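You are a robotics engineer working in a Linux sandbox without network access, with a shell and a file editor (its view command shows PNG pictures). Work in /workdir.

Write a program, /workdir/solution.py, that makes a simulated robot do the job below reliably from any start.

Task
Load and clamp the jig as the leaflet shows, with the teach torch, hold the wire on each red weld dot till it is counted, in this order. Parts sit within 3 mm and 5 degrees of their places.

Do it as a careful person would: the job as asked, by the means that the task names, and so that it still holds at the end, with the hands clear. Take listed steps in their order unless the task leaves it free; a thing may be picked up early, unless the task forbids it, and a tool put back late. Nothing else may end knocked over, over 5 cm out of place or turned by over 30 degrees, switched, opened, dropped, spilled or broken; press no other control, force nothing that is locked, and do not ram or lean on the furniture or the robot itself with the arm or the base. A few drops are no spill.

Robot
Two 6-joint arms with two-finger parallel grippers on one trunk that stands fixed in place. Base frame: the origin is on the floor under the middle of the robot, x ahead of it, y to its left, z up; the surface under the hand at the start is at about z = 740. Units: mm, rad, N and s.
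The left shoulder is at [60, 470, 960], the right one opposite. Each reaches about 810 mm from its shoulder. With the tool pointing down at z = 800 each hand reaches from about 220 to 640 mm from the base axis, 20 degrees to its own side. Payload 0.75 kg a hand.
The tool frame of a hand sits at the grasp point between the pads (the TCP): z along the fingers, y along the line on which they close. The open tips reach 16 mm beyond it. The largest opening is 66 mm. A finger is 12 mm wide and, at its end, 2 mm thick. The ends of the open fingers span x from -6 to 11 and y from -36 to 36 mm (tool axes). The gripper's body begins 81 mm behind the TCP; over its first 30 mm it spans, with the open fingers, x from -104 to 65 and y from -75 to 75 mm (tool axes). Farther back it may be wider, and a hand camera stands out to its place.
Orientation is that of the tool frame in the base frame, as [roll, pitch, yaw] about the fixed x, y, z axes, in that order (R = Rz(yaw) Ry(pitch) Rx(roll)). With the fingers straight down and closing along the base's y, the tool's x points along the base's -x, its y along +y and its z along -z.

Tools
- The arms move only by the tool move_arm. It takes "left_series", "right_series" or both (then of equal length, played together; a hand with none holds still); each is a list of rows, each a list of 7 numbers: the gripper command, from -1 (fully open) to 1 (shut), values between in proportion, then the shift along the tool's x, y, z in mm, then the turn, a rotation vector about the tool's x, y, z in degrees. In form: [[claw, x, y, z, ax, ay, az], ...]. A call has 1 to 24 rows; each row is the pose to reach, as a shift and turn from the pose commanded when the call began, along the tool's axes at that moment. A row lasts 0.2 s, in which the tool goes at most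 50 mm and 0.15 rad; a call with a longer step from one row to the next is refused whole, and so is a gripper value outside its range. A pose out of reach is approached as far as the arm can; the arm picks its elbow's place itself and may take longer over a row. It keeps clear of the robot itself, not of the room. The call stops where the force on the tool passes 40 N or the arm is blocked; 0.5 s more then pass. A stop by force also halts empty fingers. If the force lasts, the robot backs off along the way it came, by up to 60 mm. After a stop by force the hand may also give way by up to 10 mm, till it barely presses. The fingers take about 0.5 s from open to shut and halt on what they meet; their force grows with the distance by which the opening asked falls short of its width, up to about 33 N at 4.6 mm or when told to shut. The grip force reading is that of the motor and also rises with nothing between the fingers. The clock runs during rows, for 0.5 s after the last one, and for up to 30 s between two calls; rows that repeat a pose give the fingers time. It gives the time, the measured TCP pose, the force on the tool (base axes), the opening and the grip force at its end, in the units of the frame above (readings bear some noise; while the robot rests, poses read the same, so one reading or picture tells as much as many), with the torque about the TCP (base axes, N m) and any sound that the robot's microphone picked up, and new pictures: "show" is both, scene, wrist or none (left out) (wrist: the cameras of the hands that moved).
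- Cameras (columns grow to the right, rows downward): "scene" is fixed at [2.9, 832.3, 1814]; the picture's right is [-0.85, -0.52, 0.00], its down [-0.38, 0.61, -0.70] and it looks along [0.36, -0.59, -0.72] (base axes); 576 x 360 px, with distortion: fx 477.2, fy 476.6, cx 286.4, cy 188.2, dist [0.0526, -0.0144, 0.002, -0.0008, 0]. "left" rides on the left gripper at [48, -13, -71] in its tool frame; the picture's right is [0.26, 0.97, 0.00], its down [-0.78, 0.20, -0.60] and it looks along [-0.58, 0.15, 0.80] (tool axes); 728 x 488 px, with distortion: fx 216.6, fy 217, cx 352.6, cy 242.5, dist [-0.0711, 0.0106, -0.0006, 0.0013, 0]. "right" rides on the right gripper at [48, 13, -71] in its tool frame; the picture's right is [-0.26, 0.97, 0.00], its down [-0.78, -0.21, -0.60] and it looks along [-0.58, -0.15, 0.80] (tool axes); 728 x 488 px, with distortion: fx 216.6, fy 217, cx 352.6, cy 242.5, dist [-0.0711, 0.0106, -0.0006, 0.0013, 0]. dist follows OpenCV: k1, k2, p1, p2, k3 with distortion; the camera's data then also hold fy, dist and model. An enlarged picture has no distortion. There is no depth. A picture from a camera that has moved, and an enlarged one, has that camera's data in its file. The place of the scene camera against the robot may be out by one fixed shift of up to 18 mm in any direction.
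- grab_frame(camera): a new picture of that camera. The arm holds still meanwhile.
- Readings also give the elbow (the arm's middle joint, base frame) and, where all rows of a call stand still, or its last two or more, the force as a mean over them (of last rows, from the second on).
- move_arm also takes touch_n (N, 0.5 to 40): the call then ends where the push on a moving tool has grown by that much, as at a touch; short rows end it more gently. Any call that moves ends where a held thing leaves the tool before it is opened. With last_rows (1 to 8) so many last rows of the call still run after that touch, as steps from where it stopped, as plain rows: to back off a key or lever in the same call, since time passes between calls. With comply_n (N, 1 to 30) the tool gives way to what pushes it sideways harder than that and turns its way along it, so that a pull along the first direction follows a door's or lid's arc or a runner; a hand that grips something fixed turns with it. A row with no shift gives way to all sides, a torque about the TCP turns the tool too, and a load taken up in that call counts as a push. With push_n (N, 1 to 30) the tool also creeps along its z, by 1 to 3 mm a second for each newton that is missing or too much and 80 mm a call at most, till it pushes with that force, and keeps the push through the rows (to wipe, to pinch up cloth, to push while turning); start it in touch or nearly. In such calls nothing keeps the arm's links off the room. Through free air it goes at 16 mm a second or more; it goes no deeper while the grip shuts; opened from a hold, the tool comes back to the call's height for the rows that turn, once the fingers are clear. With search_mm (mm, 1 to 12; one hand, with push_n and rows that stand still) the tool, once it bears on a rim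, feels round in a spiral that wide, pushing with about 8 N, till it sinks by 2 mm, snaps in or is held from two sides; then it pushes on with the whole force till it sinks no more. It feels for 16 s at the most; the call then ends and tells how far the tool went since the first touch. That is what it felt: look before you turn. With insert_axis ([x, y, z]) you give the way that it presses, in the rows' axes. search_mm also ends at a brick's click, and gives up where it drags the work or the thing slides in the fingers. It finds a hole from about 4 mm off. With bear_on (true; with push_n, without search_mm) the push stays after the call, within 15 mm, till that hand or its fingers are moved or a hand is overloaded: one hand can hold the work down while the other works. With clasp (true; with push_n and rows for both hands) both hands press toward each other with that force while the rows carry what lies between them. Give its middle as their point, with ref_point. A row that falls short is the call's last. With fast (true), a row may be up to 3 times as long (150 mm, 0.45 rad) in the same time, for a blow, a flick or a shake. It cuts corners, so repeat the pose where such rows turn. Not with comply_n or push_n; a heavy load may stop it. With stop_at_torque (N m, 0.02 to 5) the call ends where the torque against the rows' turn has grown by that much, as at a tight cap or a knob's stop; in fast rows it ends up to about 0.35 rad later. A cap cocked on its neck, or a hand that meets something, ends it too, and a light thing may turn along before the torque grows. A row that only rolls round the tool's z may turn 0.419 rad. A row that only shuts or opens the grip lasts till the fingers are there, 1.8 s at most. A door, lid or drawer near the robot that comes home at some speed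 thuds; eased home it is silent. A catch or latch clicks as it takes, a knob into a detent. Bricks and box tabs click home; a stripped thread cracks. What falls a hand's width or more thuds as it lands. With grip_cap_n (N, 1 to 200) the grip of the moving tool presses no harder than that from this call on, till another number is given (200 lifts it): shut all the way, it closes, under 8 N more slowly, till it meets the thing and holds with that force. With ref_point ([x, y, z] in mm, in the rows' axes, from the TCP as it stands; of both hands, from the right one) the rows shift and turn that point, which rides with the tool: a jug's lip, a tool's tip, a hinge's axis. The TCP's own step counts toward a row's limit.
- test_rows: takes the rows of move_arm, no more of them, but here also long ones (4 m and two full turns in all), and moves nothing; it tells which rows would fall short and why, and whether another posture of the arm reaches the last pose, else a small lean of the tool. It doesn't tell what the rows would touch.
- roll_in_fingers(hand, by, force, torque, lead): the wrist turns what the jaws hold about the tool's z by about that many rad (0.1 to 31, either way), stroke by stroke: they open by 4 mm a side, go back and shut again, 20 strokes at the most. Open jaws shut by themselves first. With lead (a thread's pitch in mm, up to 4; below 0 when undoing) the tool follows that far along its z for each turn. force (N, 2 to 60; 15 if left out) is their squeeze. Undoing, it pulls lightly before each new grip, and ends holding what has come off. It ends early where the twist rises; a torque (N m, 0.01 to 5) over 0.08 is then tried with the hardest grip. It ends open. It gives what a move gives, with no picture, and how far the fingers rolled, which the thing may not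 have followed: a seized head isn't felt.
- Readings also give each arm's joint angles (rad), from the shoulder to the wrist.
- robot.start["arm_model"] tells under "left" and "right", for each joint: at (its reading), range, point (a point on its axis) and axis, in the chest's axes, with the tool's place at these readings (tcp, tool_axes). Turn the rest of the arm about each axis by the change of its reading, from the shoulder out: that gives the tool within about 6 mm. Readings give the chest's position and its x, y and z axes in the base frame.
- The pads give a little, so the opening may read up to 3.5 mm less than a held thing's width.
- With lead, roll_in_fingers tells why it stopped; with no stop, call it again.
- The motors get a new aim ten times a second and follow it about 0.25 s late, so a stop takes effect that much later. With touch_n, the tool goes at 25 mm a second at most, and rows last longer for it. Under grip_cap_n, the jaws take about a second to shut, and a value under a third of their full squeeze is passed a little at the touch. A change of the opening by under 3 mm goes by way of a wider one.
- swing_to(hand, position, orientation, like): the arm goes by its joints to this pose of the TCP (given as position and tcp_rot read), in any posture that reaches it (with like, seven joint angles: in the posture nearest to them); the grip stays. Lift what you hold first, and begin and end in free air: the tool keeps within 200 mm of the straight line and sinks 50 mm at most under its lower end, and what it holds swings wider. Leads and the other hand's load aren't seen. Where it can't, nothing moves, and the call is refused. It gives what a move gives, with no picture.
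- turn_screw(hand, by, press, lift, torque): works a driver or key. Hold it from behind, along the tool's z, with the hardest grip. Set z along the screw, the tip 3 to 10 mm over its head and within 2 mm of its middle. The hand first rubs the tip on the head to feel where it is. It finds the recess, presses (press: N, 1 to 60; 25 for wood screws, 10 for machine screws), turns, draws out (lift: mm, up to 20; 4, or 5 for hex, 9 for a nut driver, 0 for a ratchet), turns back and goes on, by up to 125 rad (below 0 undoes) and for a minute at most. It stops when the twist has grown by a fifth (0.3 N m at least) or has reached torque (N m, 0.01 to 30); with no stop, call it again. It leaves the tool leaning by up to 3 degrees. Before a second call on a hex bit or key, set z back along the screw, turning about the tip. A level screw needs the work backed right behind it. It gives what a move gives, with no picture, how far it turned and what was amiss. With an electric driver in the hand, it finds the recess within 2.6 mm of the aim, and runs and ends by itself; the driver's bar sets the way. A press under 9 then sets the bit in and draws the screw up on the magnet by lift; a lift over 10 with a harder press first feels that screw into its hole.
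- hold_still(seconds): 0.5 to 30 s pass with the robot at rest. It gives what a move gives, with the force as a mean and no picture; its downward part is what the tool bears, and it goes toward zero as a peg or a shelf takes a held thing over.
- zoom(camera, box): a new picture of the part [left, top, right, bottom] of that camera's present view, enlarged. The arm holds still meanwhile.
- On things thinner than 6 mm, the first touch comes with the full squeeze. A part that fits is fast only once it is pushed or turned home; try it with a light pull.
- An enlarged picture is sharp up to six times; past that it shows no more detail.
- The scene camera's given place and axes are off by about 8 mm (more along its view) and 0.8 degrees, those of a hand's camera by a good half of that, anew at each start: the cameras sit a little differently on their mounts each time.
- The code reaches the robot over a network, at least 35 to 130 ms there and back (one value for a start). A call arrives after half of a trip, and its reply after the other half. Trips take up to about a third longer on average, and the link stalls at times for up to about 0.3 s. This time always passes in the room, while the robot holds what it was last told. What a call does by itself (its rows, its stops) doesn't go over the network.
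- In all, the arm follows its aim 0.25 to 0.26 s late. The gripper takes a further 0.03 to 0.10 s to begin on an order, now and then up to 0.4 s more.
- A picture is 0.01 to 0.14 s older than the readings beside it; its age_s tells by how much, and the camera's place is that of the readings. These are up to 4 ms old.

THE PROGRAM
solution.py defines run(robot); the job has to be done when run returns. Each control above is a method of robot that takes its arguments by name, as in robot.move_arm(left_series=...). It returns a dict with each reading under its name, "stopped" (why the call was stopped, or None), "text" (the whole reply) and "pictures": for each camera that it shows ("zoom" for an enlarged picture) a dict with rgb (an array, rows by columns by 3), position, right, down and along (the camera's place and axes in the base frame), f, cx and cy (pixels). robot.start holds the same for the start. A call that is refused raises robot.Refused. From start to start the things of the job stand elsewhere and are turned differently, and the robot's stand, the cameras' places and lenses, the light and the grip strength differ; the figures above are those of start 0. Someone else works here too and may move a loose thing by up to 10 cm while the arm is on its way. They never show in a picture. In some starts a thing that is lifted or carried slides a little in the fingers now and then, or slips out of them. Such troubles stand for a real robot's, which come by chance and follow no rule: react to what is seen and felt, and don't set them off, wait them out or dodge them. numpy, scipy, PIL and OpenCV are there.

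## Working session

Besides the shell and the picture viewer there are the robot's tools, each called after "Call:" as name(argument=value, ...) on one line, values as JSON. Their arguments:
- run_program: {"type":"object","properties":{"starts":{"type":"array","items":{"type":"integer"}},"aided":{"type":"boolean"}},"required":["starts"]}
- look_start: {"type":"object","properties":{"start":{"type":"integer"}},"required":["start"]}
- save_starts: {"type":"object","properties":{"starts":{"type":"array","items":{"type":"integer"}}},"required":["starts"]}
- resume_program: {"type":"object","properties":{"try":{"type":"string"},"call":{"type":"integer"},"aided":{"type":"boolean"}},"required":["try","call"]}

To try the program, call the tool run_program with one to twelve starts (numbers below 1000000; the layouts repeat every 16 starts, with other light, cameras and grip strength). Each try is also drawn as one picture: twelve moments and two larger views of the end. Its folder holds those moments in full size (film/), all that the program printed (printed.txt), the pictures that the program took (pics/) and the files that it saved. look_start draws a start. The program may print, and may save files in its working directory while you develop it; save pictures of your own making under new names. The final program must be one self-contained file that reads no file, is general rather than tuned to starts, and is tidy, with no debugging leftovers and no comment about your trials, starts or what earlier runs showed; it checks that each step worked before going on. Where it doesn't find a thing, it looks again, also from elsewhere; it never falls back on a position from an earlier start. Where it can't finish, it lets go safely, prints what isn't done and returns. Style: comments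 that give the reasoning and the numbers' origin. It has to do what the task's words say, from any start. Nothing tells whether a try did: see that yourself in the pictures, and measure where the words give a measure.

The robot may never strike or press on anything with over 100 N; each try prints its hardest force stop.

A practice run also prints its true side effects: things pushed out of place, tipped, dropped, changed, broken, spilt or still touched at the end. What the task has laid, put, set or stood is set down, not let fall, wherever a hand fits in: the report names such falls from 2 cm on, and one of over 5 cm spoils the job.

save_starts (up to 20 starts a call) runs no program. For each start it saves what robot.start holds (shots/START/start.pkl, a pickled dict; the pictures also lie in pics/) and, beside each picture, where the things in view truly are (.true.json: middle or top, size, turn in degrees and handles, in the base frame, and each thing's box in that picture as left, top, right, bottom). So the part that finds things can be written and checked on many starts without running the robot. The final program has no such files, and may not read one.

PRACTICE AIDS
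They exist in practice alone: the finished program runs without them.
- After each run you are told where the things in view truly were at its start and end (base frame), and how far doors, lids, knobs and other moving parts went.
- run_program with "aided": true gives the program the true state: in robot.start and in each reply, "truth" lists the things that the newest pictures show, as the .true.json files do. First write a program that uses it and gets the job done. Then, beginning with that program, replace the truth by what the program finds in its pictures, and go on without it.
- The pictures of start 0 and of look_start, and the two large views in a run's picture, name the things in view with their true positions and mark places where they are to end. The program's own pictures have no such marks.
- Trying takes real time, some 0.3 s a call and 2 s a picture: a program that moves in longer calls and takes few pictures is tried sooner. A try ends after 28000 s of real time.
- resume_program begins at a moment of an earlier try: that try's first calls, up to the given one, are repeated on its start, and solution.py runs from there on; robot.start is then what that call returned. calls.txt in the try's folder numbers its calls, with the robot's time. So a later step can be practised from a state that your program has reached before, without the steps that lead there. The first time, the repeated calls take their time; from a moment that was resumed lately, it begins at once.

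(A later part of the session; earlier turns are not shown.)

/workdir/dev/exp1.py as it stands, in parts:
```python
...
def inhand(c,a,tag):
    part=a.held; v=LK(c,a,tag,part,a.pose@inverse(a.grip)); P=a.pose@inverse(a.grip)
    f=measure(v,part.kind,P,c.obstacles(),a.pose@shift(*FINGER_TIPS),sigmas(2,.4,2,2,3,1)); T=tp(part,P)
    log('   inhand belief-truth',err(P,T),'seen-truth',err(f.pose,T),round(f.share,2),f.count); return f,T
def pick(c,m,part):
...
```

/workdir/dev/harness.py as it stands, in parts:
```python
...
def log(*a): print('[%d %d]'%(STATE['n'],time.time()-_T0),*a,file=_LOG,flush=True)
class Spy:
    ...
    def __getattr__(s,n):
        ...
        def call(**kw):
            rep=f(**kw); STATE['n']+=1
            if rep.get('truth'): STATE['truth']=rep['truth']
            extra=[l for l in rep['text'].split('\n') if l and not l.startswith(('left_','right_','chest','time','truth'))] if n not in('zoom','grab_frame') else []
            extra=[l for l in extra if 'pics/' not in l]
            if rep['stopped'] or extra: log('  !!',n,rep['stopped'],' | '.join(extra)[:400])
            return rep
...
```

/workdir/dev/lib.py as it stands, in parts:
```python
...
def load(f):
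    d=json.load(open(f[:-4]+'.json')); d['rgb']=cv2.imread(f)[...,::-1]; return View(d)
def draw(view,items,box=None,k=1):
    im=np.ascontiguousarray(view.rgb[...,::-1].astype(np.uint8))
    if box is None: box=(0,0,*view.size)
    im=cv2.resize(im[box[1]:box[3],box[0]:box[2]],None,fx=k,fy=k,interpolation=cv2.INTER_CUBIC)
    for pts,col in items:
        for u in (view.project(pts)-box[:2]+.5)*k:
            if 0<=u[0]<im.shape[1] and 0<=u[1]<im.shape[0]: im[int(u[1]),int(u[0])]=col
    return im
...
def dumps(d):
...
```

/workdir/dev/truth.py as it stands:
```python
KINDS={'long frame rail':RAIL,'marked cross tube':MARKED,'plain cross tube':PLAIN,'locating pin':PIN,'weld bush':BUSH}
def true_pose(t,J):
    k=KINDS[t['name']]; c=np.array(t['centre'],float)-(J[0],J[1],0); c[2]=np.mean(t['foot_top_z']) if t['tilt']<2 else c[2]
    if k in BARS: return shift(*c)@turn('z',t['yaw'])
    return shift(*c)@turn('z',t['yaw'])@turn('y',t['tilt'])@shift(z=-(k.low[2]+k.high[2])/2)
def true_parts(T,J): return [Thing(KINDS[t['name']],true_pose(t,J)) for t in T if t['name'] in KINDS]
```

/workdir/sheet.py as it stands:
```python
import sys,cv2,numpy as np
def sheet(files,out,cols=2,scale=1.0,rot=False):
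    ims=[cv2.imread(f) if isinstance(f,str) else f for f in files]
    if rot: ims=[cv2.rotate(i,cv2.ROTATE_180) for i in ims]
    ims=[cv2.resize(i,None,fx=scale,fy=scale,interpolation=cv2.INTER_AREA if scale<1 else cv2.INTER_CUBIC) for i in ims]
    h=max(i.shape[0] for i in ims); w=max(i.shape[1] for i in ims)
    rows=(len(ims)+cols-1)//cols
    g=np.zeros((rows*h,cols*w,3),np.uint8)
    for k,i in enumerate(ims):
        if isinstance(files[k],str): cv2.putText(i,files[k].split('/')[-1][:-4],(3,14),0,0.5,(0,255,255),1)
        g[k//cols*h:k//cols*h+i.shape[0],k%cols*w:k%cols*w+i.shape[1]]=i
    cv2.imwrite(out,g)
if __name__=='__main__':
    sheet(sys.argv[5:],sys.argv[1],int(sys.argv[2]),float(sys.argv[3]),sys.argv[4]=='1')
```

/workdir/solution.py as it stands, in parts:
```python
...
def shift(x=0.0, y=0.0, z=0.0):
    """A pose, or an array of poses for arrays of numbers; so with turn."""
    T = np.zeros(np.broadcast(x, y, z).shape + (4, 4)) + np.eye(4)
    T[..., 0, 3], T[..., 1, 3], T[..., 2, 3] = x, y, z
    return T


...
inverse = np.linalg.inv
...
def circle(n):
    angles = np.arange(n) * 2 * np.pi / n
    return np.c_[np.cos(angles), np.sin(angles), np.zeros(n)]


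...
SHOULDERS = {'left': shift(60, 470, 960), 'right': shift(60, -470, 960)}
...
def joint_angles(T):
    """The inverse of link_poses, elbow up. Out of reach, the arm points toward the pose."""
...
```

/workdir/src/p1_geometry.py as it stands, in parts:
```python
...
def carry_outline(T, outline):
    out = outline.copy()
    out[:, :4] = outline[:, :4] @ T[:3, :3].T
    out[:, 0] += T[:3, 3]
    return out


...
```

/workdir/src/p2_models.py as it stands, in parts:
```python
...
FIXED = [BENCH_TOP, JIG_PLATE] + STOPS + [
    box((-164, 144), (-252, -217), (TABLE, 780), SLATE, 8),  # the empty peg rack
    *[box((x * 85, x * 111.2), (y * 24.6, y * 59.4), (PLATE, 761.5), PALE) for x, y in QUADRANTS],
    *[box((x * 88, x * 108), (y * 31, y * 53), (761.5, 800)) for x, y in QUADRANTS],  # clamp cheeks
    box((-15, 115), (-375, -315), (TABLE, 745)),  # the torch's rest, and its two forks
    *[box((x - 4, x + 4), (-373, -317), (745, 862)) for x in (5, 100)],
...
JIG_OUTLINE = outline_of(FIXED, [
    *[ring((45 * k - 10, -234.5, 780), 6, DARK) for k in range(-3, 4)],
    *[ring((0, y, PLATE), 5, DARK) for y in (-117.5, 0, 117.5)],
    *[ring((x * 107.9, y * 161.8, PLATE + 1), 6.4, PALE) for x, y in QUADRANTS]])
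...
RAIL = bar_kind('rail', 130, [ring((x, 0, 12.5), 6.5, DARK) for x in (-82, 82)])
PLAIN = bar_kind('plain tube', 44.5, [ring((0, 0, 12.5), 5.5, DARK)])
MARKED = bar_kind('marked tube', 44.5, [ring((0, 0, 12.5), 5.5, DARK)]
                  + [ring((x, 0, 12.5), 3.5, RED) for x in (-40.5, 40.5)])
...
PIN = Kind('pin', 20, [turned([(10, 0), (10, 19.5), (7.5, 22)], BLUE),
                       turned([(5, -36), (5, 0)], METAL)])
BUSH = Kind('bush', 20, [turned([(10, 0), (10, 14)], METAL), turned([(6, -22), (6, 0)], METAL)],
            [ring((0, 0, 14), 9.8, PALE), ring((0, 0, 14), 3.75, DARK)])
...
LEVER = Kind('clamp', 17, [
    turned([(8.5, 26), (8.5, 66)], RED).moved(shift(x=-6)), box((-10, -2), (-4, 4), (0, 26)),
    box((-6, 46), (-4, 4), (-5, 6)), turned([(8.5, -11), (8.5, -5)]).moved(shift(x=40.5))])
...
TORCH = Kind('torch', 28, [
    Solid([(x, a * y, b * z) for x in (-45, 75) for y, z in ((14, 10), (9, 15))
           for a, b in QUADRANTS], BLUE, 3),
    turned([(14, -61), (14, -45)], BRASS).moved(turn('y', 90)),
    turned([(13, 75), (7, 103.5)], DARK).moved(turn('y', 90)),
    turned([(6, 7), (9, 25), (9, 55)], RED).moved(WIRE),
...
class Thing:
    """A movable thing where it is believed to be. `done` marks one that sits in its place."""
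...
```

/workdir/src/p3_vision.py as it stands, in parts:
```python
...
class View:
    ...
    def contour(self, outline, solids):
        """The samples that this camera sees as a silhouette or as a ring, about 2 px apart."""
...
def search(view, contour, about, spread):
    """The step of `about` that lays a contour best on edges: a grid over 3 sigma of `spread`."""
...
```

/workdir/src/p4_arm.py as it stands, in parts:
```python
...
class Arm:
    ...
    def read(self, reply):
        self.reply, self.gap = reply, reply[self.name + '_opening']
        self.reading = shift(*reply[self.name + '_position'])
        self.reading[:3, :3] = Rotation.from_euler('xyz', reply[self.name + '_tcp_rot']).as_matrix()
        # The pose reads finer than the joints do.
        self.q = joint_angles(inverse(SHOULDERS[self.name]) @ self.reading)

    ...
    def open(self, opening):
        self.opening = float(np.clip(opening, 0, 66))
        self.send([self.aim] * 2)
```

```bash
cd /workdir && sed -i "s/extra=\[l for l in extra if 'pics\/' not in l\]/extra=[l for l in extra if 'pics\/' not in l and 'joints allow' not in l]/" dev/harness.py && cat > dev/lg <<'E'
#!/usr/bin/env python3
import re,sys
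t=open(f'/workdir/runs/{sys.argv[1]}/log.txt').read()
t=re.sub(r'np\.\w+\(([^)]*)\)',r'\1',t)
t=re.sub(r'\[[-\d. ]+\]',lambda m:'['+' '.join(('%.1f'%float(x)).replace('-0.0','0').replace('.0','').replace('0.','.') if abs(float(x))<.95 else ('%.1f'%float(x)).replace('.0','') for x in m.group()[1:-1].split())+']',t); t=re.sub(r' +',' ',t); t=re.sub(r'^\[(\d+) \d+\]',r'\1',t,flags=re.M)
print('\n'.join(l for l in t.split('\n') if not re.search(r'None (left|right) joints allow[^|]*$',l)))
E
chmod +x dev/lg; dev/lg 008_start7 | grep -E "MOVE|RESULT|!!|entered|down|settled (T|F)|inhand|searched" | sed 's/inhand belief-truth/b-t/; s/seen-truth/s-t/' | tail -n +15 | cut -c1-260
```

```text
65 MOVE rail l+42@45 [42 221 752.5] -> [57.5 0 768.5]
89 b-t [-.6 -.6 -.4 -1.2 -.5 -.5] s-t [-.5 -.5 0 -.5 -1.2 -.4] 0.54 146
95 b-t [.3 -.1 .6 -.1 .1 -.1] s-t [1.1 -1.1 2.9 -.6 1.1 0] 0.58 151
102 settled True 6 [.1 .4 -1.3 .1 -.2 -.1] q [-25.1 51.5 70.9 -49.3 50.1 -83.9]
103 entered [1 -.9 .4 .1 0 .1] [-15.0, 6.9, 5.2]
104 down [1.2 -1.2 2 -.2 -.3 .1] [-4.2, 2.7, 9.8]
105 b-t [1.1 -1.1 2.3 -.3 -.2 .1] s-t [.9 -1.7 2.7 -.2 .5 0] 0.52 140
108 RESULT rail True [.5 0 0 0 0 0]
108 MOVE rail l-0 [-4 326 752.5] -> [-57.5 0 768.5]
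120 b-t [-1.4 -.5 -1 -.2 -.4 -.2] s-t [-.4 -.7 -1.1 -.3 -.8 -.1] 0.68 175
123 b-t [.2 -.6 -.1 .6 -.4 -.2] s-t [.1 -1.1 -.1 .7 -.1 -.2] 0.62 165
125 settled True 1 [0 .4 -.8 .1 .1 .1] q [-48.7 50.5 60.7 .8 69.2 41.8]
126 entered [-1.3 .1 .2 -.1 0 -.1] [0.0, 0.3, 5.7]
127 down [.4 -2 0 -.2 -.1 -.1] [-18.1, 17.9, 5.9]
128 b-t [-.1 -1.9 0 -.2 -.1 0] s-t [-.5 -1.5 1.4 .6 -1.9 0] 0.68 184
131 RESULT rail True [.5 0 0 0 0 0]
131 MOVE marked tube l-10@-10 [-179 27 752.5] -> [0 117.5 768.5]
142 b-t [.3 1.6 -1.4 .1 -.2 -.7] s-t [.9 1.1 -.8 .2 -.8 -1.2] 0.59 105
145 b-t [.5 -.7 -.4 -.3 .2 -.8] s-t [.1 -.3 .1 -.2 .6 -.1] 0.78 150
156 settled False 10 [-1.1 .8 -1.1 .2 .2 .2] q [-38.2 36.2 86.8 9.3 50.2 -42.6]
157 entered [.5 -.3 4.3 -.1 -.3 -.1] [-0.4, 0.5, 8.6]
158 b-t [-.2 -.7 .7 -.1 -.2 -.1] s-t [-.2 -.7 -.1 -.1 4.7 -.4] 0.72 129
159 !! move_arm stopped in row 1 (left hand): it sank and bears again, or is held from two sides; the commanded pose is now the measured one left joints allow a turn about the tool's z of: [3.84, -2.269] | the left tool went since the first touch: [0.8, -0.5, 
159 searched [2.2 -.9 -1.8 -.3 -.8 0] lag [0 0 0 0 0 0]
160 look searched left (0.81, 109) corr [-.1 .1 .3] [0 .1 0] gap 24.1 F [-2.6, 1.1, 1.2] 22.7
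160 b-t [1.3 -.3 -1.4 -.3 -.7 0] s-t [.4 -.3 -.2 -.7 -.7 -.2] 0.71 110
161 down [1 .3 -1.3 .2 -.3 0] [-11.0, 10.0, 2.0]
162 b-t [1.1 -.2 -1.2 .3 -.3 0] s-t [0 -.1 0 -.1 -.2 -.2] 0.72 118
165 RESULT marked tube True [-1 .5 0 0 0 0]
165 MOVE plain tube l+10 [-28 468 752.5] -> [0 0 768.5]
176 b-t [-.6 -1.2 -.5 .1 -.1 0] s-t [-.8 -1.6 -.3 -.3 0 0] 0.69 109
181 b-t [0 -.5 1 .4 -1.5 .1] s-t [-.3 -.5 .2 .6 -.7 .1] 0.56 90
183 settled True 1 [.1 -.1 .4 .1 -.1 .1] q [-47.3 52.2 55.7 8.8 65.6 130.2]
184 entered [-1.1 .6 -2.3 0 0 -.4] [2.1, -1.6, 5.0]
185 down [1 -.6 -.1 -.2 -.5 0] [-14.0, 12.0, 7.6]
186 b-t [0 -.6 -.1 -.2 -.5 0] s-t [.2 -.5 .4 -.9 -.2 0] 0.57 89
189 RESULT plain tube True [1 0 0 0 0 0]
189 MOVE marked tube l-10@-10 [-165 423 752.5] -> [-185 -60 752.5]
204 b-t [-.7 -1.4 -1.8 .1 -.7 -.3] s-t [-.9 -1.5 -1.1 .2 -.3 -.3] 0.72 137
209 b-t [.7 -.4 .1 1.6 -1.9 -.2] s-t [.8 -.2 -.1 1.7 -2.1 -.3] 0.65 119
215 settled True 5 [-.1 -.1 -.4 0 0 0] q [-65.3 57.5 53.4 4.3 78.5 -155.7]
216 down [.4 0 -.1 0 -.2 .3] [-4.5, 9.2, 7.3]
217 b-t [1.4 0 -.7 0 -.2 -.7] s-t [1.3 .4 -1.1 .6 -.6 -.7] 0.58 103
220 RESULT marked tube False [0 0 0 0 0 1]
220 MOVE marked tube r+10@10 [-185 -60 752.5] -> [0 -117.5 768.5]
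234 b-t [.7 -.5 -.4 -.9 1.1 -.5] s-t [.5 .5 -.1 -2.4 2.8 .1] 0.57 113
239 b-t [.9 .1 -.2 -.1 .2 .7] s-t [.6 -.1 -.1 -2.4 -.3 .6] 0.58 108
248 settled True 8 [.1 -.2 .6 0 -.1 0] q [48.5 49.6 60.8 -8.7 61.7 -128.3]
249 entered [1.2 -.7 -.6 -.2 0 0] [1.6, 1.9, 4.6]
250 down [1.1 .9 -.1 .1 -.4 0] [0.8, 0.6, 9.9]
251 b-t [-.3 .1 -.1 0 -.4 0] s-t [-.4 .3 .1 1.1 .5 -.3] 0.67 129
254 RESULT marked tube True [1 .5 0 0 0 0]
254 MOVE pin l-35 [140 7 776] -> [0 117.5 781]
266 b-t [1.2 -1.2 .5 1.9 1.3 -.3] s-t [3 -1.9 .5 1.9 1.9 -.5] 0.68 32
269 b-t [-.5 -3.9 -.2 0 .1 -.3] s-t [-.7 -4.5 -.9 1.1 .3 -.5] 0.78 50
275 settled True 5 [.3 .1 -.1 -.1 -.2 -.2] q [-20.6 36.9 85.6 -42.1 60.9 107.2]
276 entered [-.9 -1 1.1 -.1 .1 -.2] [-0.8, 0.5, 4.8]
277 down [-.1 -2.2 -1.3 -.5 .3 0] [3.2, -2.4, 5.5]
278 b-t [.1 -4.1 -.2 1.4 .2 .1] s-t [.1 -4.8 -.2 1.7 .2 .1] 0.77 17
281 RESULT pin True [0 .5 -1 0 0 0]
281 MOVE pin l-20 [-184 -164 776] -> [0 0 781]
292 b-t [-.2 -1.2 -1 1.7 -.6 -.5] s-t [.7 -3.6 -1.7 2.5 -.9 -.4] 0.73 46
295 b-t [.7 -3.3 -.9 .9 -.3 -.3] s-t [.8 -3.7 -1.4 1 .3 -.4] 0.82 50
298 settled True 2 [.3 -.2 .3 0 -.1 .2] q [-38.6 44.7 65.2 -18.4 58.1 60.2]
299 entered [.6 -.1 5.4 -.3 -.2 .1] [-4.0, 4.2, 9.2]
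300 b-t [.7 -4.1 -1.5 .8 -.5 .1] s-t [.5 -3.7 -1.4 3.2 .5 -.1] 0.84 43
301 !! move_arm None left joints allow a turn about the tool's z of: [1.92, -4.014] | the left tool went since the first touch: [-2.2, 2.8, -4.6]
301 searched [-1.6 3.1 29.7 -.8 -.4 .1] lag [.1 -2 1.9 -.5 -1.7 .9]
302 look searched left (0.78, 119) corr [0 -.1 .2] [0 0 0] gap 18.6 F [-12.1, 8.6, 10.4] 23.0
302 b-t [1.6 -4.5 -6 .2 -.6 .1] s-t [2.2 -5.3 -1.7 -.1 -3.4 1] 0.55 29
303 down [2.8 4.1 -5.4 .3 .1 .1] [-11.9, 11.7, 17.7]
304 b-t [.5 -14.5 -21.1 35.1 -9.2 0] s-t [.5 -14.6 -20.6 35 -9.1 0] 0.07 1
307 RESULT pin True [4.6 64 -16.1 -24.3 79.4 0]
307 MOVE pin r+35 [130 -294 776] -> [0 -117.5 781]
317 b-t [1.5 .8 -.7 .4 .5 -.5] s-t [1.5 1 -2.7 .5 -.6 -.2] 0.85 22
322 b-t [-.4 -.3 -1.6 -.1 1.2 -.1] s-t [-.4 -.6 -.5 -1.4 .7 -.2] 0.92 23
333 settled False 10 [.3 -.2 .3 .1 -.1 .1] q [32.5 46.9 66.8 40.1 59.7 87.6]
334 entered [.9 .4 .4 0 0 .1] [2.0, 2.3, 5.8]
335 down [.7 2.8 7.3 .8 .2 0] [-0.2, -2.0, 13.4]
336 b-t [-.3 .6 -.4 1 3.3 -.1] s-t [-.2 .2 .3 -.4 3.8 .3] 0.92 23
339 RESULT pin True [0 .5 -1 0 0 0]
339 MOVE bush r-28 [-135 -127 762] -> [57.5 -82 781]
350 b-t [-.1 -.1 -1.6 .7 .6 .1] s-t [2.3 -.8 -1.6 1.2 .7 .3] 0.72 55
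353 b-t [1.7 1.5 -1 .2 -.1 0] s-t [1.5 1.4 -1.1 .5 0 .1] 0.76 61
355 settled True 1 [-.2 .3 -1.1 -.1 0 .2] q [43.2 50.6 58.5 .6 42.3 -3.3]
356 entered [1.1 .3 1.6 .3 -.5 .3] [-3.3, -2.9, 4.3]
357 down [.8 1.3 -.7 .4 -.4 .1] [-5.4, -4.0, 2.9]
358 b-t [1.5 1.3 -.8 .3 -.4 .1] s-t [1.4 1.2 -.7 .1 -.3 .1] 0.87 41
361 RESULT bush True [-.5 0 -2 0 0 0]
361 MOVE bush l-28 [163 118 762] -> [57.5 82 781]
373 b-t [-.5 -.7 -.9 -.8 .5 -.1] s-t [1.4 -1.8 -.7 -1.2 1.8 -.4] 0.65 53
376 b-t [1.4 -.3 -.5 -1 -.4 0] s-t [1.8 -.1 -.5 -.2 -1.8 .2] 0.81 66
386 settled True 9 [.6 .3 -.7 0 .3 .1] q [-40.9 40.7 78.3 26.9 43.2 -56.9]
387 entered [.8 -.5 1.4 -.3 -.2 .1] [4.5, -2.8, 5.8]
388 down [.8 0 -1.5 -.5 -.5 .3] [-1.5, 3.4, 5.6]
389 b-t [2.4 -.2 -.3 -1.4 -.9 .2] s-t [2.5 -.2 -.5 -1.5 -1 .2] 0.88 44
392 RESULT bush True [-.5 0 -2 0 0 0]
392 MOVE bush l-20 [-162 113 762] -> [-57.5 -82 781]
403 b-t [.4 -.4 0 -.1 -.2 -.2] s-t [2.8 .5 -1.3 .7 -1 -.1] 0.84 67
406 b-t [1.9 -1.4 3.7 -.4 -.9 -.1] s-t [1.7 -1.2 -1.2 -1.1 -1.3 -.1] 0.8 66
408 settled True 1 [-.1 .1 -1.5 .1 .1 -.5] q [-54.5 48 60.8 3.7 53.6 -10]
409 entered [.6 -.7 1 0 -.2 -.3] [4.2, -5.4, 4.9]
410 down [.4 -1.2 -1.5 0 -.2 -.4] [5.9, -4.5, 4.9]
411 b-t [2 -1.1 -1.3 0 -.2 -.3] s-t [3 -1.7 -2.2 0 -1 -.2] 0.96 48
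414 RESULT bush True [-.5 0 -2 0 0 0]
414 MOVE bush r-42 [205 -217 762] -> [-57.5 82 781]
426 b-t [-2.6 -.1 -1.7 -.7 .7 -.2] s-t [1.7 -.1 -.9 -.6 -1 -.1] 0.74 57
429 b-t [1.9 1 -.2 -.4 -1.5 .2] s-t [1.7 .8 -.2 -.6 -1.9 -.1] 0.6 32
440 settled False 10 [-.4 -1.2 -1.8 -.4 0 0] q [62.8 59.4 47.2 -18.9 36 29.1]
441 entered [.8 .7 5 0 -.2 -.1] [-7.1, -17.6, 5.5]
442 b-t [1.5 .7 -.2 -.7 -1 -.1] s-t [1.4 .8 -.2 -1.4 -.2 -.1] 0.81 13
443 !! move_arm None right joints allow a turn about the tool's z of: [2.443, -3.665] | the right tool went since the first touch: [-2.1, -1.1, -0.3]
443 searched [-.4 1.1 -.3 1.2 -1.3 .2] lag [0 .6 2.1 -3.7 -4 3.4]
444 look searched right (0.88, 71) corr [0 -.1 .2] [0 .1 -.1] gap 18.6 F [-10.6, -22.9, 11.7] 23.0
444 b-t [.2 .6 -.8 -1.7 -5.3 .1] s-t [0 .3 .3 .6 -7.6 -.1] 0.72 23
445 down [0 1.3 -.1 .4 -.3 .3] [-12.5, -24.8, 14.7]
446 b-t [.3 .5 -1 -1.8 -3.6 .3] s-t [0 .1 .2 0.9 -6.2 .2] 0.74 23
447 !! move_arm None right hand out of reach, approached as far as the arm can: row 1 (row 1: the arm can't take that pose from this posture; short by 0.0 mm and 0.052 rad) | right joints allow a turn about the tool's z of: [2.443, -3.491]
449 RESULT bush True [-1.5 -1 -2 0 0 0]
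```

```bash
cd /workdir && cat >> dev/lib.py <<'E'
KN={k.name:k for k in (RAIL,PLAIN,MARKED,PIN,BUSH,LEVER,TORCH)}
def show(d,box=None,k=1):
    v=d['view']; th=[Thing(KN[n],p) for n,p in d['things']]; so=FIXED+sum([t.solids for t in th],[]); items=[]
    if d.get('kind'): t=Thing(KN[d['kind']],d['pose']); so=so+t.solids; items.append((v.contour(carry_outline(t.pose,t.kind.outline),so)[:,0],(255,0,255)))
    items.append((v.contour(JIG_OUTLINE,so)[:,0],(0,255,0)))
    for t in th: items.append((v.contour(carry_outline(t.pose,t.kind.outline),so)[:,0],(255,255,0)))
    im=draw(v,[i for i in items if len(i[0])],box,k); cv2.putText(im,'%d %s'%(d['n'],d['tag']),(3,im.shape[0]-5),0,.5,(0,255,255)); return im
E
cat > /tmp/t4.py <<'E'
import sys; sys.path.insert(0,'/workdir/dev')
from lib import *
D=dumps(sys.argv[1]); ns=[int(x) for x in sys.argv[2:]]
sheet([show(d,(100,0,600,340),1.6) for d in D if d['n'] in ns],'/workdir/v/a.png',2)
E
python3 /tmp/t4.py 008_start7 269 295 353 145
```

```text
(no output)
```

View /workdir/v/a.png

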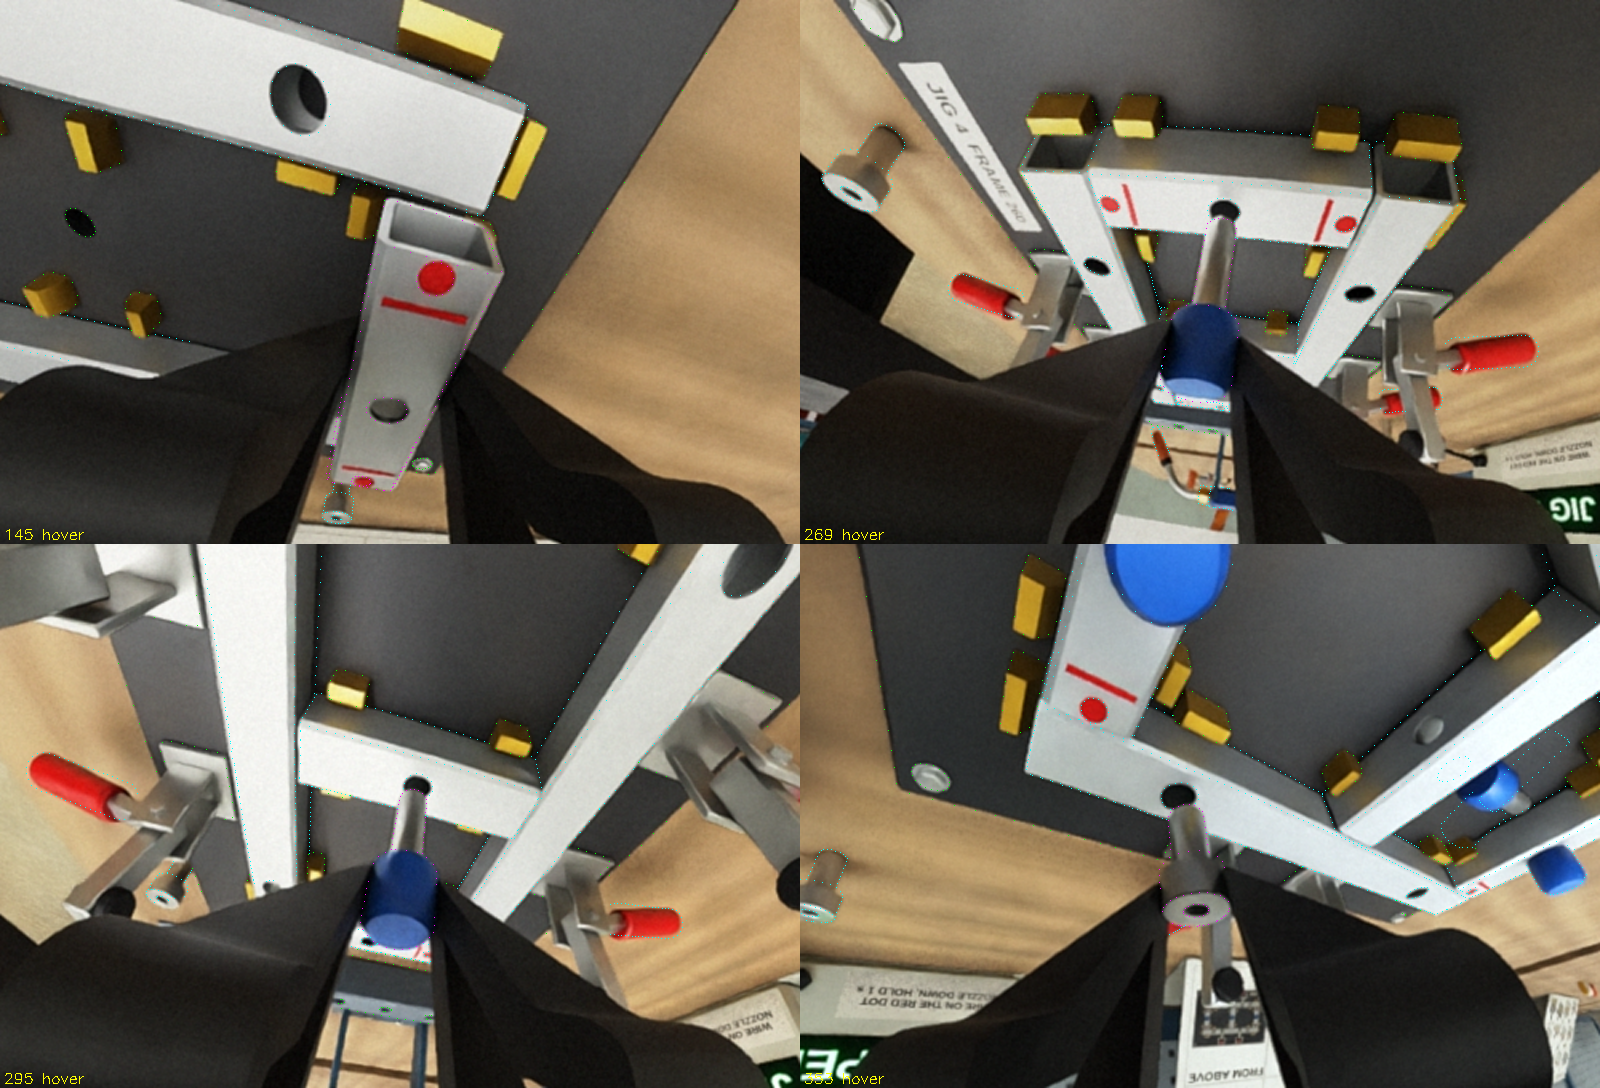

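```bash
cd /workdir && dev/lg 008_start13 | grep -E "MOVE|RESULT|!!|entered|down|settled (T|F)|inhand|searched|NO PLAN|shut" | sed 's/inhand belief-truth/b-t/; s/seen-truth/s-t/' | cut -c1-200 | sed -n '10,85p'
```

```text
60 shut 24.4 [1 -.1 -0.9 .1 -.2 -.1]
62 b-t [-.8 -.5 -1.7 -.2 .4 -.1] s-t [-2.7 -.8 -7.7 2.6 2.2 -.1] 0.72 166
67 b-t [-.9 3.2 -7.7 .6 .9 -.1] s-t [-.5 1.7 -3.3 -.7 1.1 .2] 0.71 165
77 settled True 9 [0 .4 0 0 -.1 -.1] q [-28.6 54.2 55.9 -22.5 64.3 -109]
78 entered [1.9 -1.7 5.7 -.2 -.7 -.2] [5.8, -2.7, 3.7]
79 b-t [-.7 1.4 -3 -.3 -.6 -.2] s-t [-.7 1.4 -3.1 .2 -.6 -.2] 0.74 169
80 !! move_arm stopped in row 1 (left hand): it sank and bears again, or is held from two sides; the commanded pose is now the measured one left joints allow a turn about the tool's z of: [4.887, -1.0
80 searched [1.1 -2.2 0 -.5 -.5 -.1] lag [0 0 0 0 0 0]
81 look searched left (0.76, 146) corr [-.2 .2 .3] [0 0 .1] gap 24.4 F [11.5, -4.9, 2.8] 30.9
81 b-t [-.5 .9 -5.7 -.5 -.6 0] s-t [-.3 .8 -3.8 -1.6 -.5 .2] 0.75 164
82 down [.8 -.9 .1 -.2 -.5 -.1] [-0.6, -1.8, -0.3]
83 b-t [-.7 1.1 -5.2 -.2 -.5 -.1] s-t [-.5 1.1 -3.3 -1.3 -.4 .2] 0.76 164
86 RESULT rail True [-.5 0 0 0 0 0]
86 MOVE rail l-0 [-30 322 752.5] -> [-57.5 0 768.5]
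92 shut 24.4 [.8 .7 -.8 -.1 0 -.1]
94 b-t [-.6 -.4 -.3 0 .2 .2] s-t [-2 -.8 1.1 2.1 .3 .3] 0.57 144
97 b-t [-.1 2.2 1.4 .4 -.2 0] s-t [-.1 2 1.4 .6 -.7 -.1] 0.54 142
99 settled True 1 [.3 .3 .5 -.1 .2 -.1] q [-47.1 52.9 56.2 -3.8 73.5 45]
100 entered [.6 2.6 0 1 -.1 .1] [-16.1, 16.0, 4.2]
101 down [.7 1.3 2 .6 .1 0] [-0.3, 3.4, 11.6]
102 b-t [-.1 2.4 1.6 .6 .1 0] s-t [.1 1.8 1.4 .5 -.3 0] 0.59 155
105 RESULT rail True [.5 -1 0 0 0 0]
105 MOVE marked tube l-0 [-185 160 752.5] -> [0 117.5 768.5]
113 shut 23.8 [-.2 .4 -1.3 0 0 .6]
115 b-t [.6 -.7 -.9 -.8 -1 -.1] s-t [.5 -.7 -.3 -.7 -1.2 .3] 0.72 136
118 b-t [0 0 .5 -.7 0 .3] s-t [-.1 -.2 .6 -.8 .1 .2] 0.75 144
120 settled True 1 [.5 -.1 -1.7 .2 -.1 -.1] q [-34 43 73.5 -1.1 64.4 -32.9]
121 entered [1.6 -1.2 5.1 -.2 -.4 -.2] [-1.1, -0.3, 8.6]
122 b-t [-.4 -.6 .5 -.2 -.5 -.2] s-t [-.5 -.6 .7 -.5 -3.1 .1] 0.72 144
123 !! move_arm stopped in row 1 (left hand): it sank and bears again, or is held from two sides; the commanded pose is now the measured one left joints allow a turn about the tool's z of: [3.491, -2.
123 searched [1.9 -1.4 15.7 -.2 -.5 -.3] lag [0 0 0 0 0 0]
124 look searched left (0.83, 130) corr [0 .1 .2] [0 0 -.1] gap 23.8 F [2.4, -1.1, 1.7] 31.0
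124 b-t [0 .2 -.6 -.3 -.5 -.4] s-t [-1.6 0 -1.5 1 -3.8 .6] 0.53 100
125 down [3.7 -1 11.8 -.4 -.9 -.3] [-11.7, 8.9, 20.6]
126 b-t [.8 -.5 -.7 -.4 -.9 -.4] s-t [-1.3 -.7 -2.9 .7 -3.9 .5] 0.44 79
129 RESULT marked tube True [3 -.5 12.5 0 0 -1]
129 MOVE plain tube l+10 [168 349 752.5] -> [0 0 768.5]
137 shut 23.8 [-.1 .7 -1.6 -.1 .1 -.2]
139 b-t [-.2 -.6 -.4 -.6 .9 -.7] s-t [-.4 -.3 -.4 -.4 .8 -.7] 0.59 94
140 !! move_arm stopped in row 8 (left hand): the held thing left the tool; the commanded pose is now the measured one left joints allow a turn about the tool's z of: [0.349, -5.585] | stopped in row 
144 b-t [-116.1 -455.3 48.2 .9 -.8 3.1] s-t [-119.3 -455.2 48.2 1.8 -2.1 2.9] 0.29 19
149 settled True 4 [.3 .3 1.7 .2 .1 0] q [-46.5 52.6 55 6.6 66.8 132]
150 entered [-1.1 1.4 -.6 .1 .3 .2] [3.5, -4.4, 5.7]
151 down [-.6 3.3 -5 .9 .3 0] [-2.3, 2.2, 4.4]
152 b-t [-119.8 -455.7 10.6 .9 .4 3] s-t [-115.2 -455.6 9.4 .9 4 3.2] 0.12 6
155 RESULT plain tube True [119 459 -16 0 0 -3]
155 MOVE marked tube l+20@10 [-132 416 752.5] -> [-185 -160 752.5]
168 shut 23.8 [.1 .1 .6 .3 -.3 -.1]
170 b-t [.7 -0.9 -1.6 -.2 .1 -.4] s-t [.9 -1.3 -1.3 -.2 .1 -.1] 0.62 120
174 b-t [.2 -.5 .2 .4 -.6 .4] s-t [.2 -.5 .1 1.2 -.9 .3] 0.62 119
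185 settled False 10 [-.1 -1.4 1.5 -.2 .1 .2] q [-63.2 51.9 67 -14.9 43.9 -143.5]
186 down [-.2 -2.1 -.1 -.5 -.1 -.1] [-0.3, 3.0, 8.3]
187 b-t [.7 -.2 .1 -.5 -.1 -.1] s-t [.8 -.1 0 1 -.6 -.4] 0.61 115
190 RESULT marked tube False [-1 -2 0 0 0 0]
190 MOVE marked tube r+10 [-186 -162 752.5] -> [0 -117.5 768.5]
207 shut 23.8 [-.8 .2 -1.4 -.1 -.2 -.1]
209 b-t [.9 -.6 -.5 -.8 .7 -.3] s-t [.9 -.2 -1 -1.4 .2 -.3] 0.66 125
214 b-t [-.7 .3 1.5 .2 .5 0] s-t [-.1 .1 -.8 -.3 .5 0] 0.62 118
225 settled False 10 [-.2 .6 .4 .1 -.1 -.2] q [47.2 50.6 58 -6.3 62.9 -123.8]
226 entered [2 2.4 5.4 .5 -.7 .5] [-3.8, -3.0, 8.8]
227 b-t [.1 .1 -.3 .4 -.7 .6] s-t [.1 -.1 -.3 -1 -1.7 .4] 0.6 117
228 !! move_arm stopped in row 1 (right hand): it sank and bears again, or is held from two sides; the commanded pose is now the measured one right joints allow a turn about the tool's z of: [5.236, -
228 searched [2.1 2.4 16.5 .2 -.6 .7] lag [0 0 0 0 0 0]
229 look searched right (0.66, 185) corr [-.1 .2 .2] [0 0 0] gap 23.8 F [-1.1, -1.0, 0.9] 31.0
229 b-t [.2 .2 -.7 .2 -.7 .7] s-t [-.1 .1 -1.9 -2.2 -7 .3] 0.4 72
230 down [4.6 3.1 15.7 1.1 -1.2 0.9] [6.9, 4.9, 17.7]
231 b-t [.2 -.2 -1.7 1 -1.3 -1] s-t [0 -.2 -2.4 -.1 -8.4 -.5] 0.44 79
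234 RESULT marked tube True [5 1.5 12.5 0 0 4]
234 NO PLAN pin
234 MOVE pin r-35 [-20 -404 776] -> [0 0 781]
247 shut 18.6 [.5 .2 .6 0 -.1 0]
249 b-t [-.8 2.8 -.5 .1 -.1 -.1] s-t [.1 4.5 -1.1 -.6 .3 .1] 0.86 55
253 b-t [1.8 1.8 -.3 -1 0 -.3] s-t [1.8 1.9 -.6 -2.3 1.4 -.1] 0.74 46
262 settled True 8 [-.4 0 -.4 .3 -.2 -.2] q [49.6 49.1 62.3 12.2 31 -11.5]
263 entered [1.2 3 2.6 .6 -.5 .2] [-13.0, -15.5, 3.8]
264 down [.8 .6 -.6 .3 -.1 .2] [-12.9, -12.8, 4.5]
```

View /workdir/runs/008_start13/film.png

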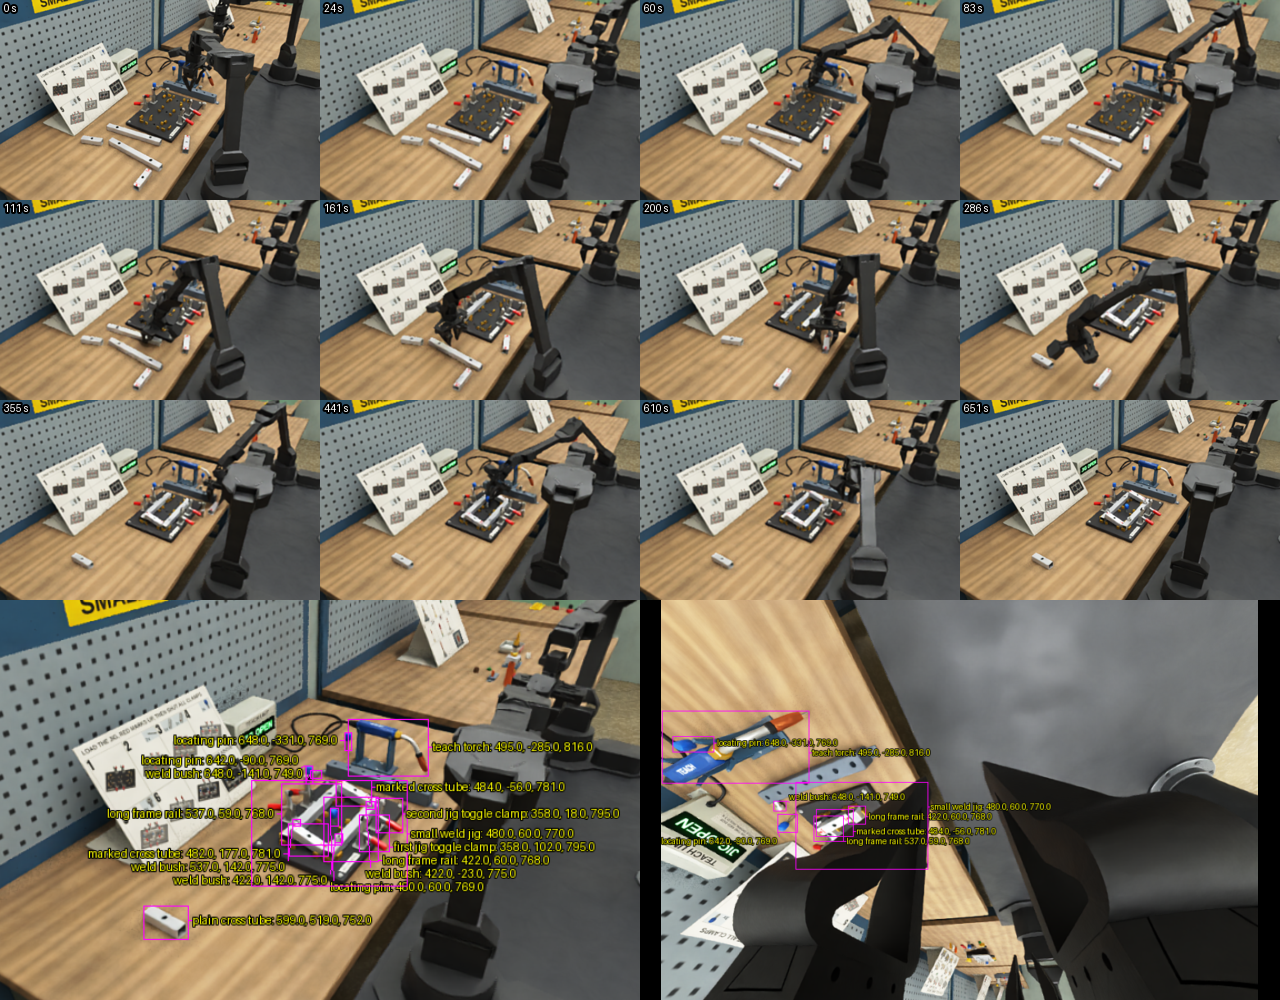

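```bash
cd /workdir && sed -n '/^def run/,$p' runs/007_start10/solution.py; python3 - <<'E'
import sys; sys.path.insert(0,'/workdir/dev')
from lib import *
L=pickle.load(open('/workdir/runs/007_start10/log.pkl','rb'))
print(len(L))
Q=[];C=[]
for l in L:
    if 'cp' not in l: continue
    s=l['side']; T=shift(*l['cp']); T[:3,:3]=l['cR']; C.append(joint_angles(inverse(SHOULDERS[s])@T))
    T=shift(*l['rep'][s+'_position']); T[:3,:3]=Rotation.from_euler('xyz',l['rep'][s+'_tcp_rot']).as_matrix(); Q.append(joint_angles(inverse(SHOULDERS[s])@T))
Q=np.array(Q);C=np.array(C)
im=np.full((900,1500,3),255,np.uint8)
for k in range(6):
    for A,col in((C,(200,0,0)),(Q,(0,0,200))):
        y=75+150*k-(A[:,k]-np.median(C[:,k]))*(18 if k==1 else 45)
        pts=np.c_[np.arange(len(y))*1490/len(y)+5,y].astype(np.int32); cv2.polylines(im,[pts],False,col,1)
        for p in pts: cv2.circle(im,tuple(map(int,p)),2,col,-1)
cv2.imwrite('/workdir/v/a.png',im)
E
grep "left the tool" runs/008_start13/log.txt
```

```text
def run(robot):
    LOG.append(dict(side=None,rep=robot.start,wall=time.time()))
    R=Arm(robot,'right')
    R.swing([560,-300,950],Rz(.3)@Ry(-.3)@DOWN)
    q=ik('right',R.cp,R.cR)
    q=q+rad([1,2,2,1,1,1]); R.rows([fk('right',q)]*2)
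    for d in [.04]*12+[.1]*8:
        q=q+rad(d); R.rows([fk('right',q)])
    q=q-rad([.15,2,.6,.2,.3,.3]); R.rows([fk('right',q)])
    for d in [-.1]*12:
        q=q+rad(d); R.rows([fk('right',q)])
    # dither
    for k in range(6):
        q=q+rad(np.random.default_rng(k).normal(0,.15,6))
        R.rows([fk('right',q+rad([.16,1.2,.5,.2,.3,.25])*a) for a in (1.5,-1.4,1.3,-1.2,1.1,-1,.9,-.8,.7,-.6,.4,0)])
    LOG.append(None)
    for q3 in (.9,.75,.6,.5,.4,.33):
        q=np.array([.1,1.1-.3*q3,q3,0,1.1,0])
        R.swing(*fk('right',q))
        for n in (3,12):
          for a,b in ((1,1),(-1,-1),(-1,1),(1,-1)):
            q0=ik('right',R.cp,R.cR); q0=q if q0 is None else q0
            q=q+np.array([0,a*.04,b*.08,0,-.04*b,0])
            r=R.rows([fk('right',q0+(q-q0)*(k+1)/n) for k in range(n)]); LOG[-1]['tag']=(q3,n,a,b)
            if r['stopped']: R.swing(*fk('right',q))
    R.swing(*fk('right',[.1,1.1,.6,0,.5,0]))
    for q2 in (1.14,1.16,1.18,1.2,1.22): R.rows([fk('right',[.1,q2,.5,0,.5,0])]*2); LOG[-1]['tag']=q2
    save()
106
[140 399]   !! move_arm stopped in row 8 (left hand): the held thing left the tool; the commanded pose is now the measured one left joints allow a turn about the tool's z of: [0.349, -5.585] | stopped in row 8 (left hand): the held thing left the tool; the commanded pose is now the measured oneTraceback (most recent call last):
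  File "<stdin>", line 7, in <module>
TypeError: argument of type 'NoneType' is not iterable
```

View /workdir/v/a.png

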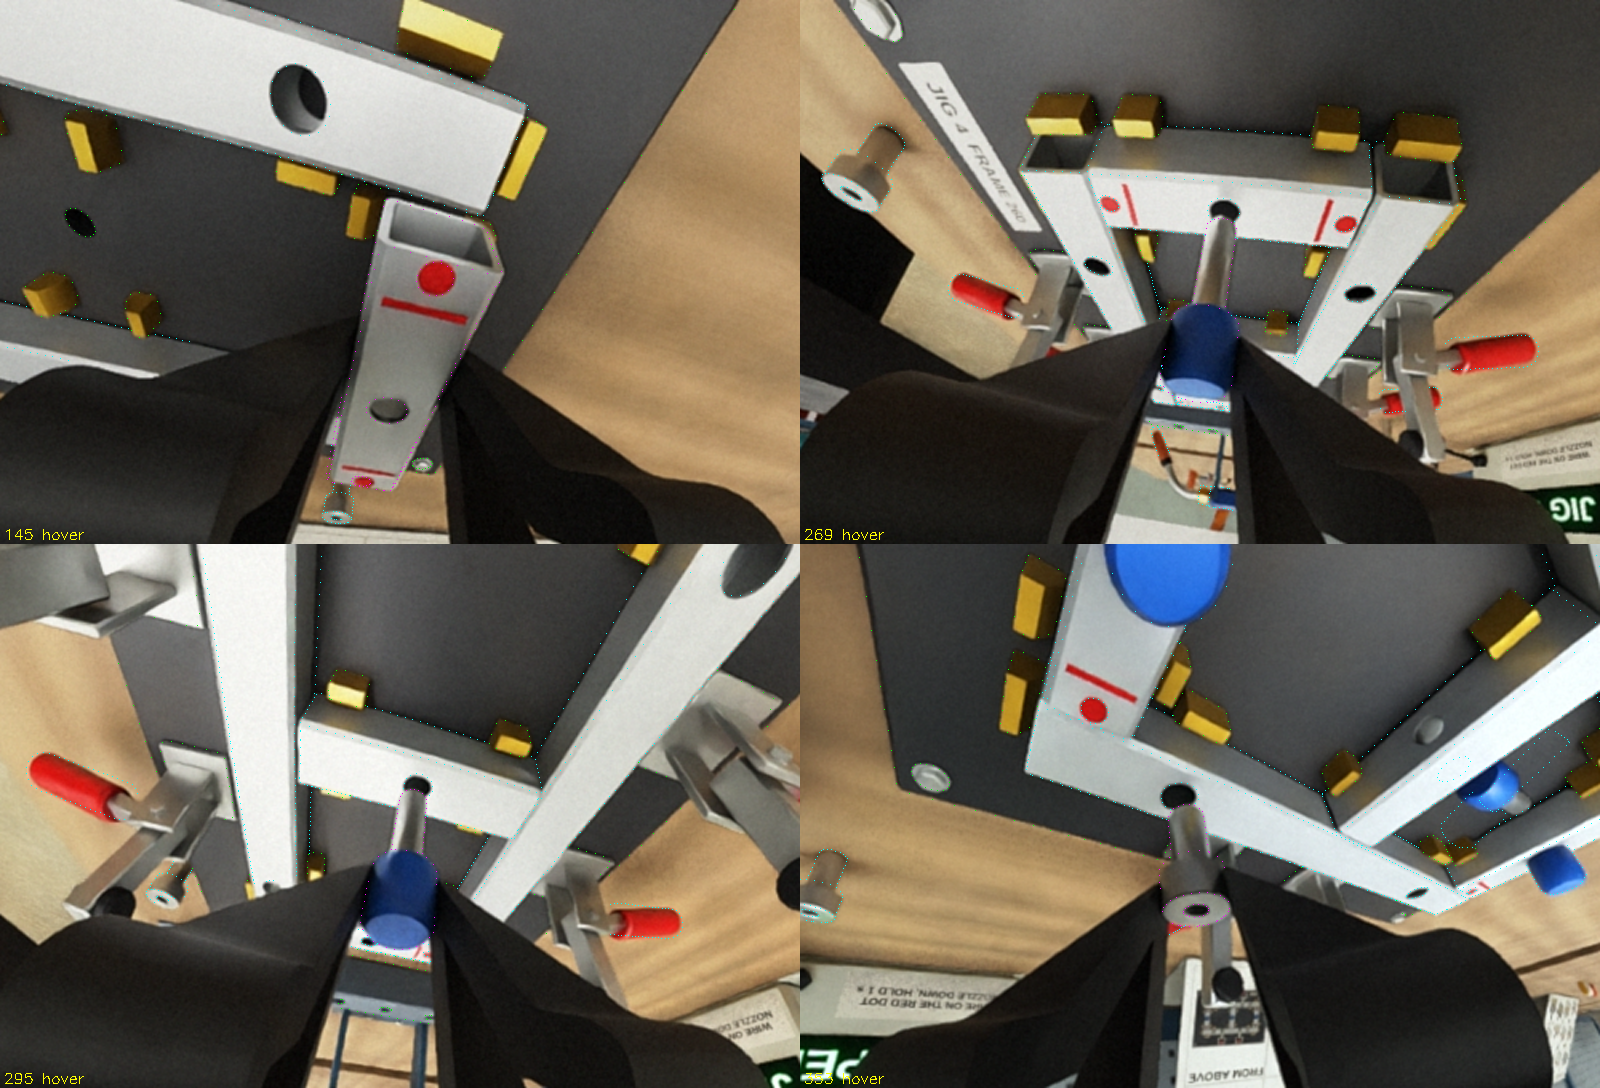

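```bash
cd /workdir && cat >> dev/lib.py <<'E'
def plotj(C,Q,f='/workdir/v/a.png',sc=(45,18,45,45,45,45),W=1300):
    im=np.full((780,W,3),255,np.uint8)
    for k in range(6):
        for A,col in((C,(200,0,0)),(Q,(0,0,200))):
            y=65+130*k-(A[:,k]-np.median(Q[:,k]))*sc[k]
            pts=np.c_[np.arange(len(y))*(W-10)/len(y)+5,y].astype(np.int32); cv2.polylines(im,[pts],False,col,1)
            for p in pts: cv2.circle(im,tuple(map(int,p)),2,col,-1)
    cv2.imwrite(f,im)
E
python3 - <<'E'
import sys; sys.path.insert(0,'/workdir/dev')
from lib import *
L=pickle.load(open('/workdir/runs/007_start10/log.pkl','rb'))
Q=[];C=[]
for l in L[2:L.index(None)]:
    s=l['side']; T=shift(*l['cp']); T[:3,:3]=l['cR']; C.append(joint_angles(inverse(SHOULDERS[s])@T))
    T=shift(*l['rep'][s+'_position']); T[:3,:3]=Rotation.from_euler('xyz',l['rep'][s+'_tcp_rot']).as_matrix(); Q.append(joint_angles(inverse(SHOULDERS[s])@T))
Q=np.array(Q);C=np.array(C); plotj(C,Q,sc=(70,30,60,70,70,70),W=900)
E
```

```text
(no output)
```

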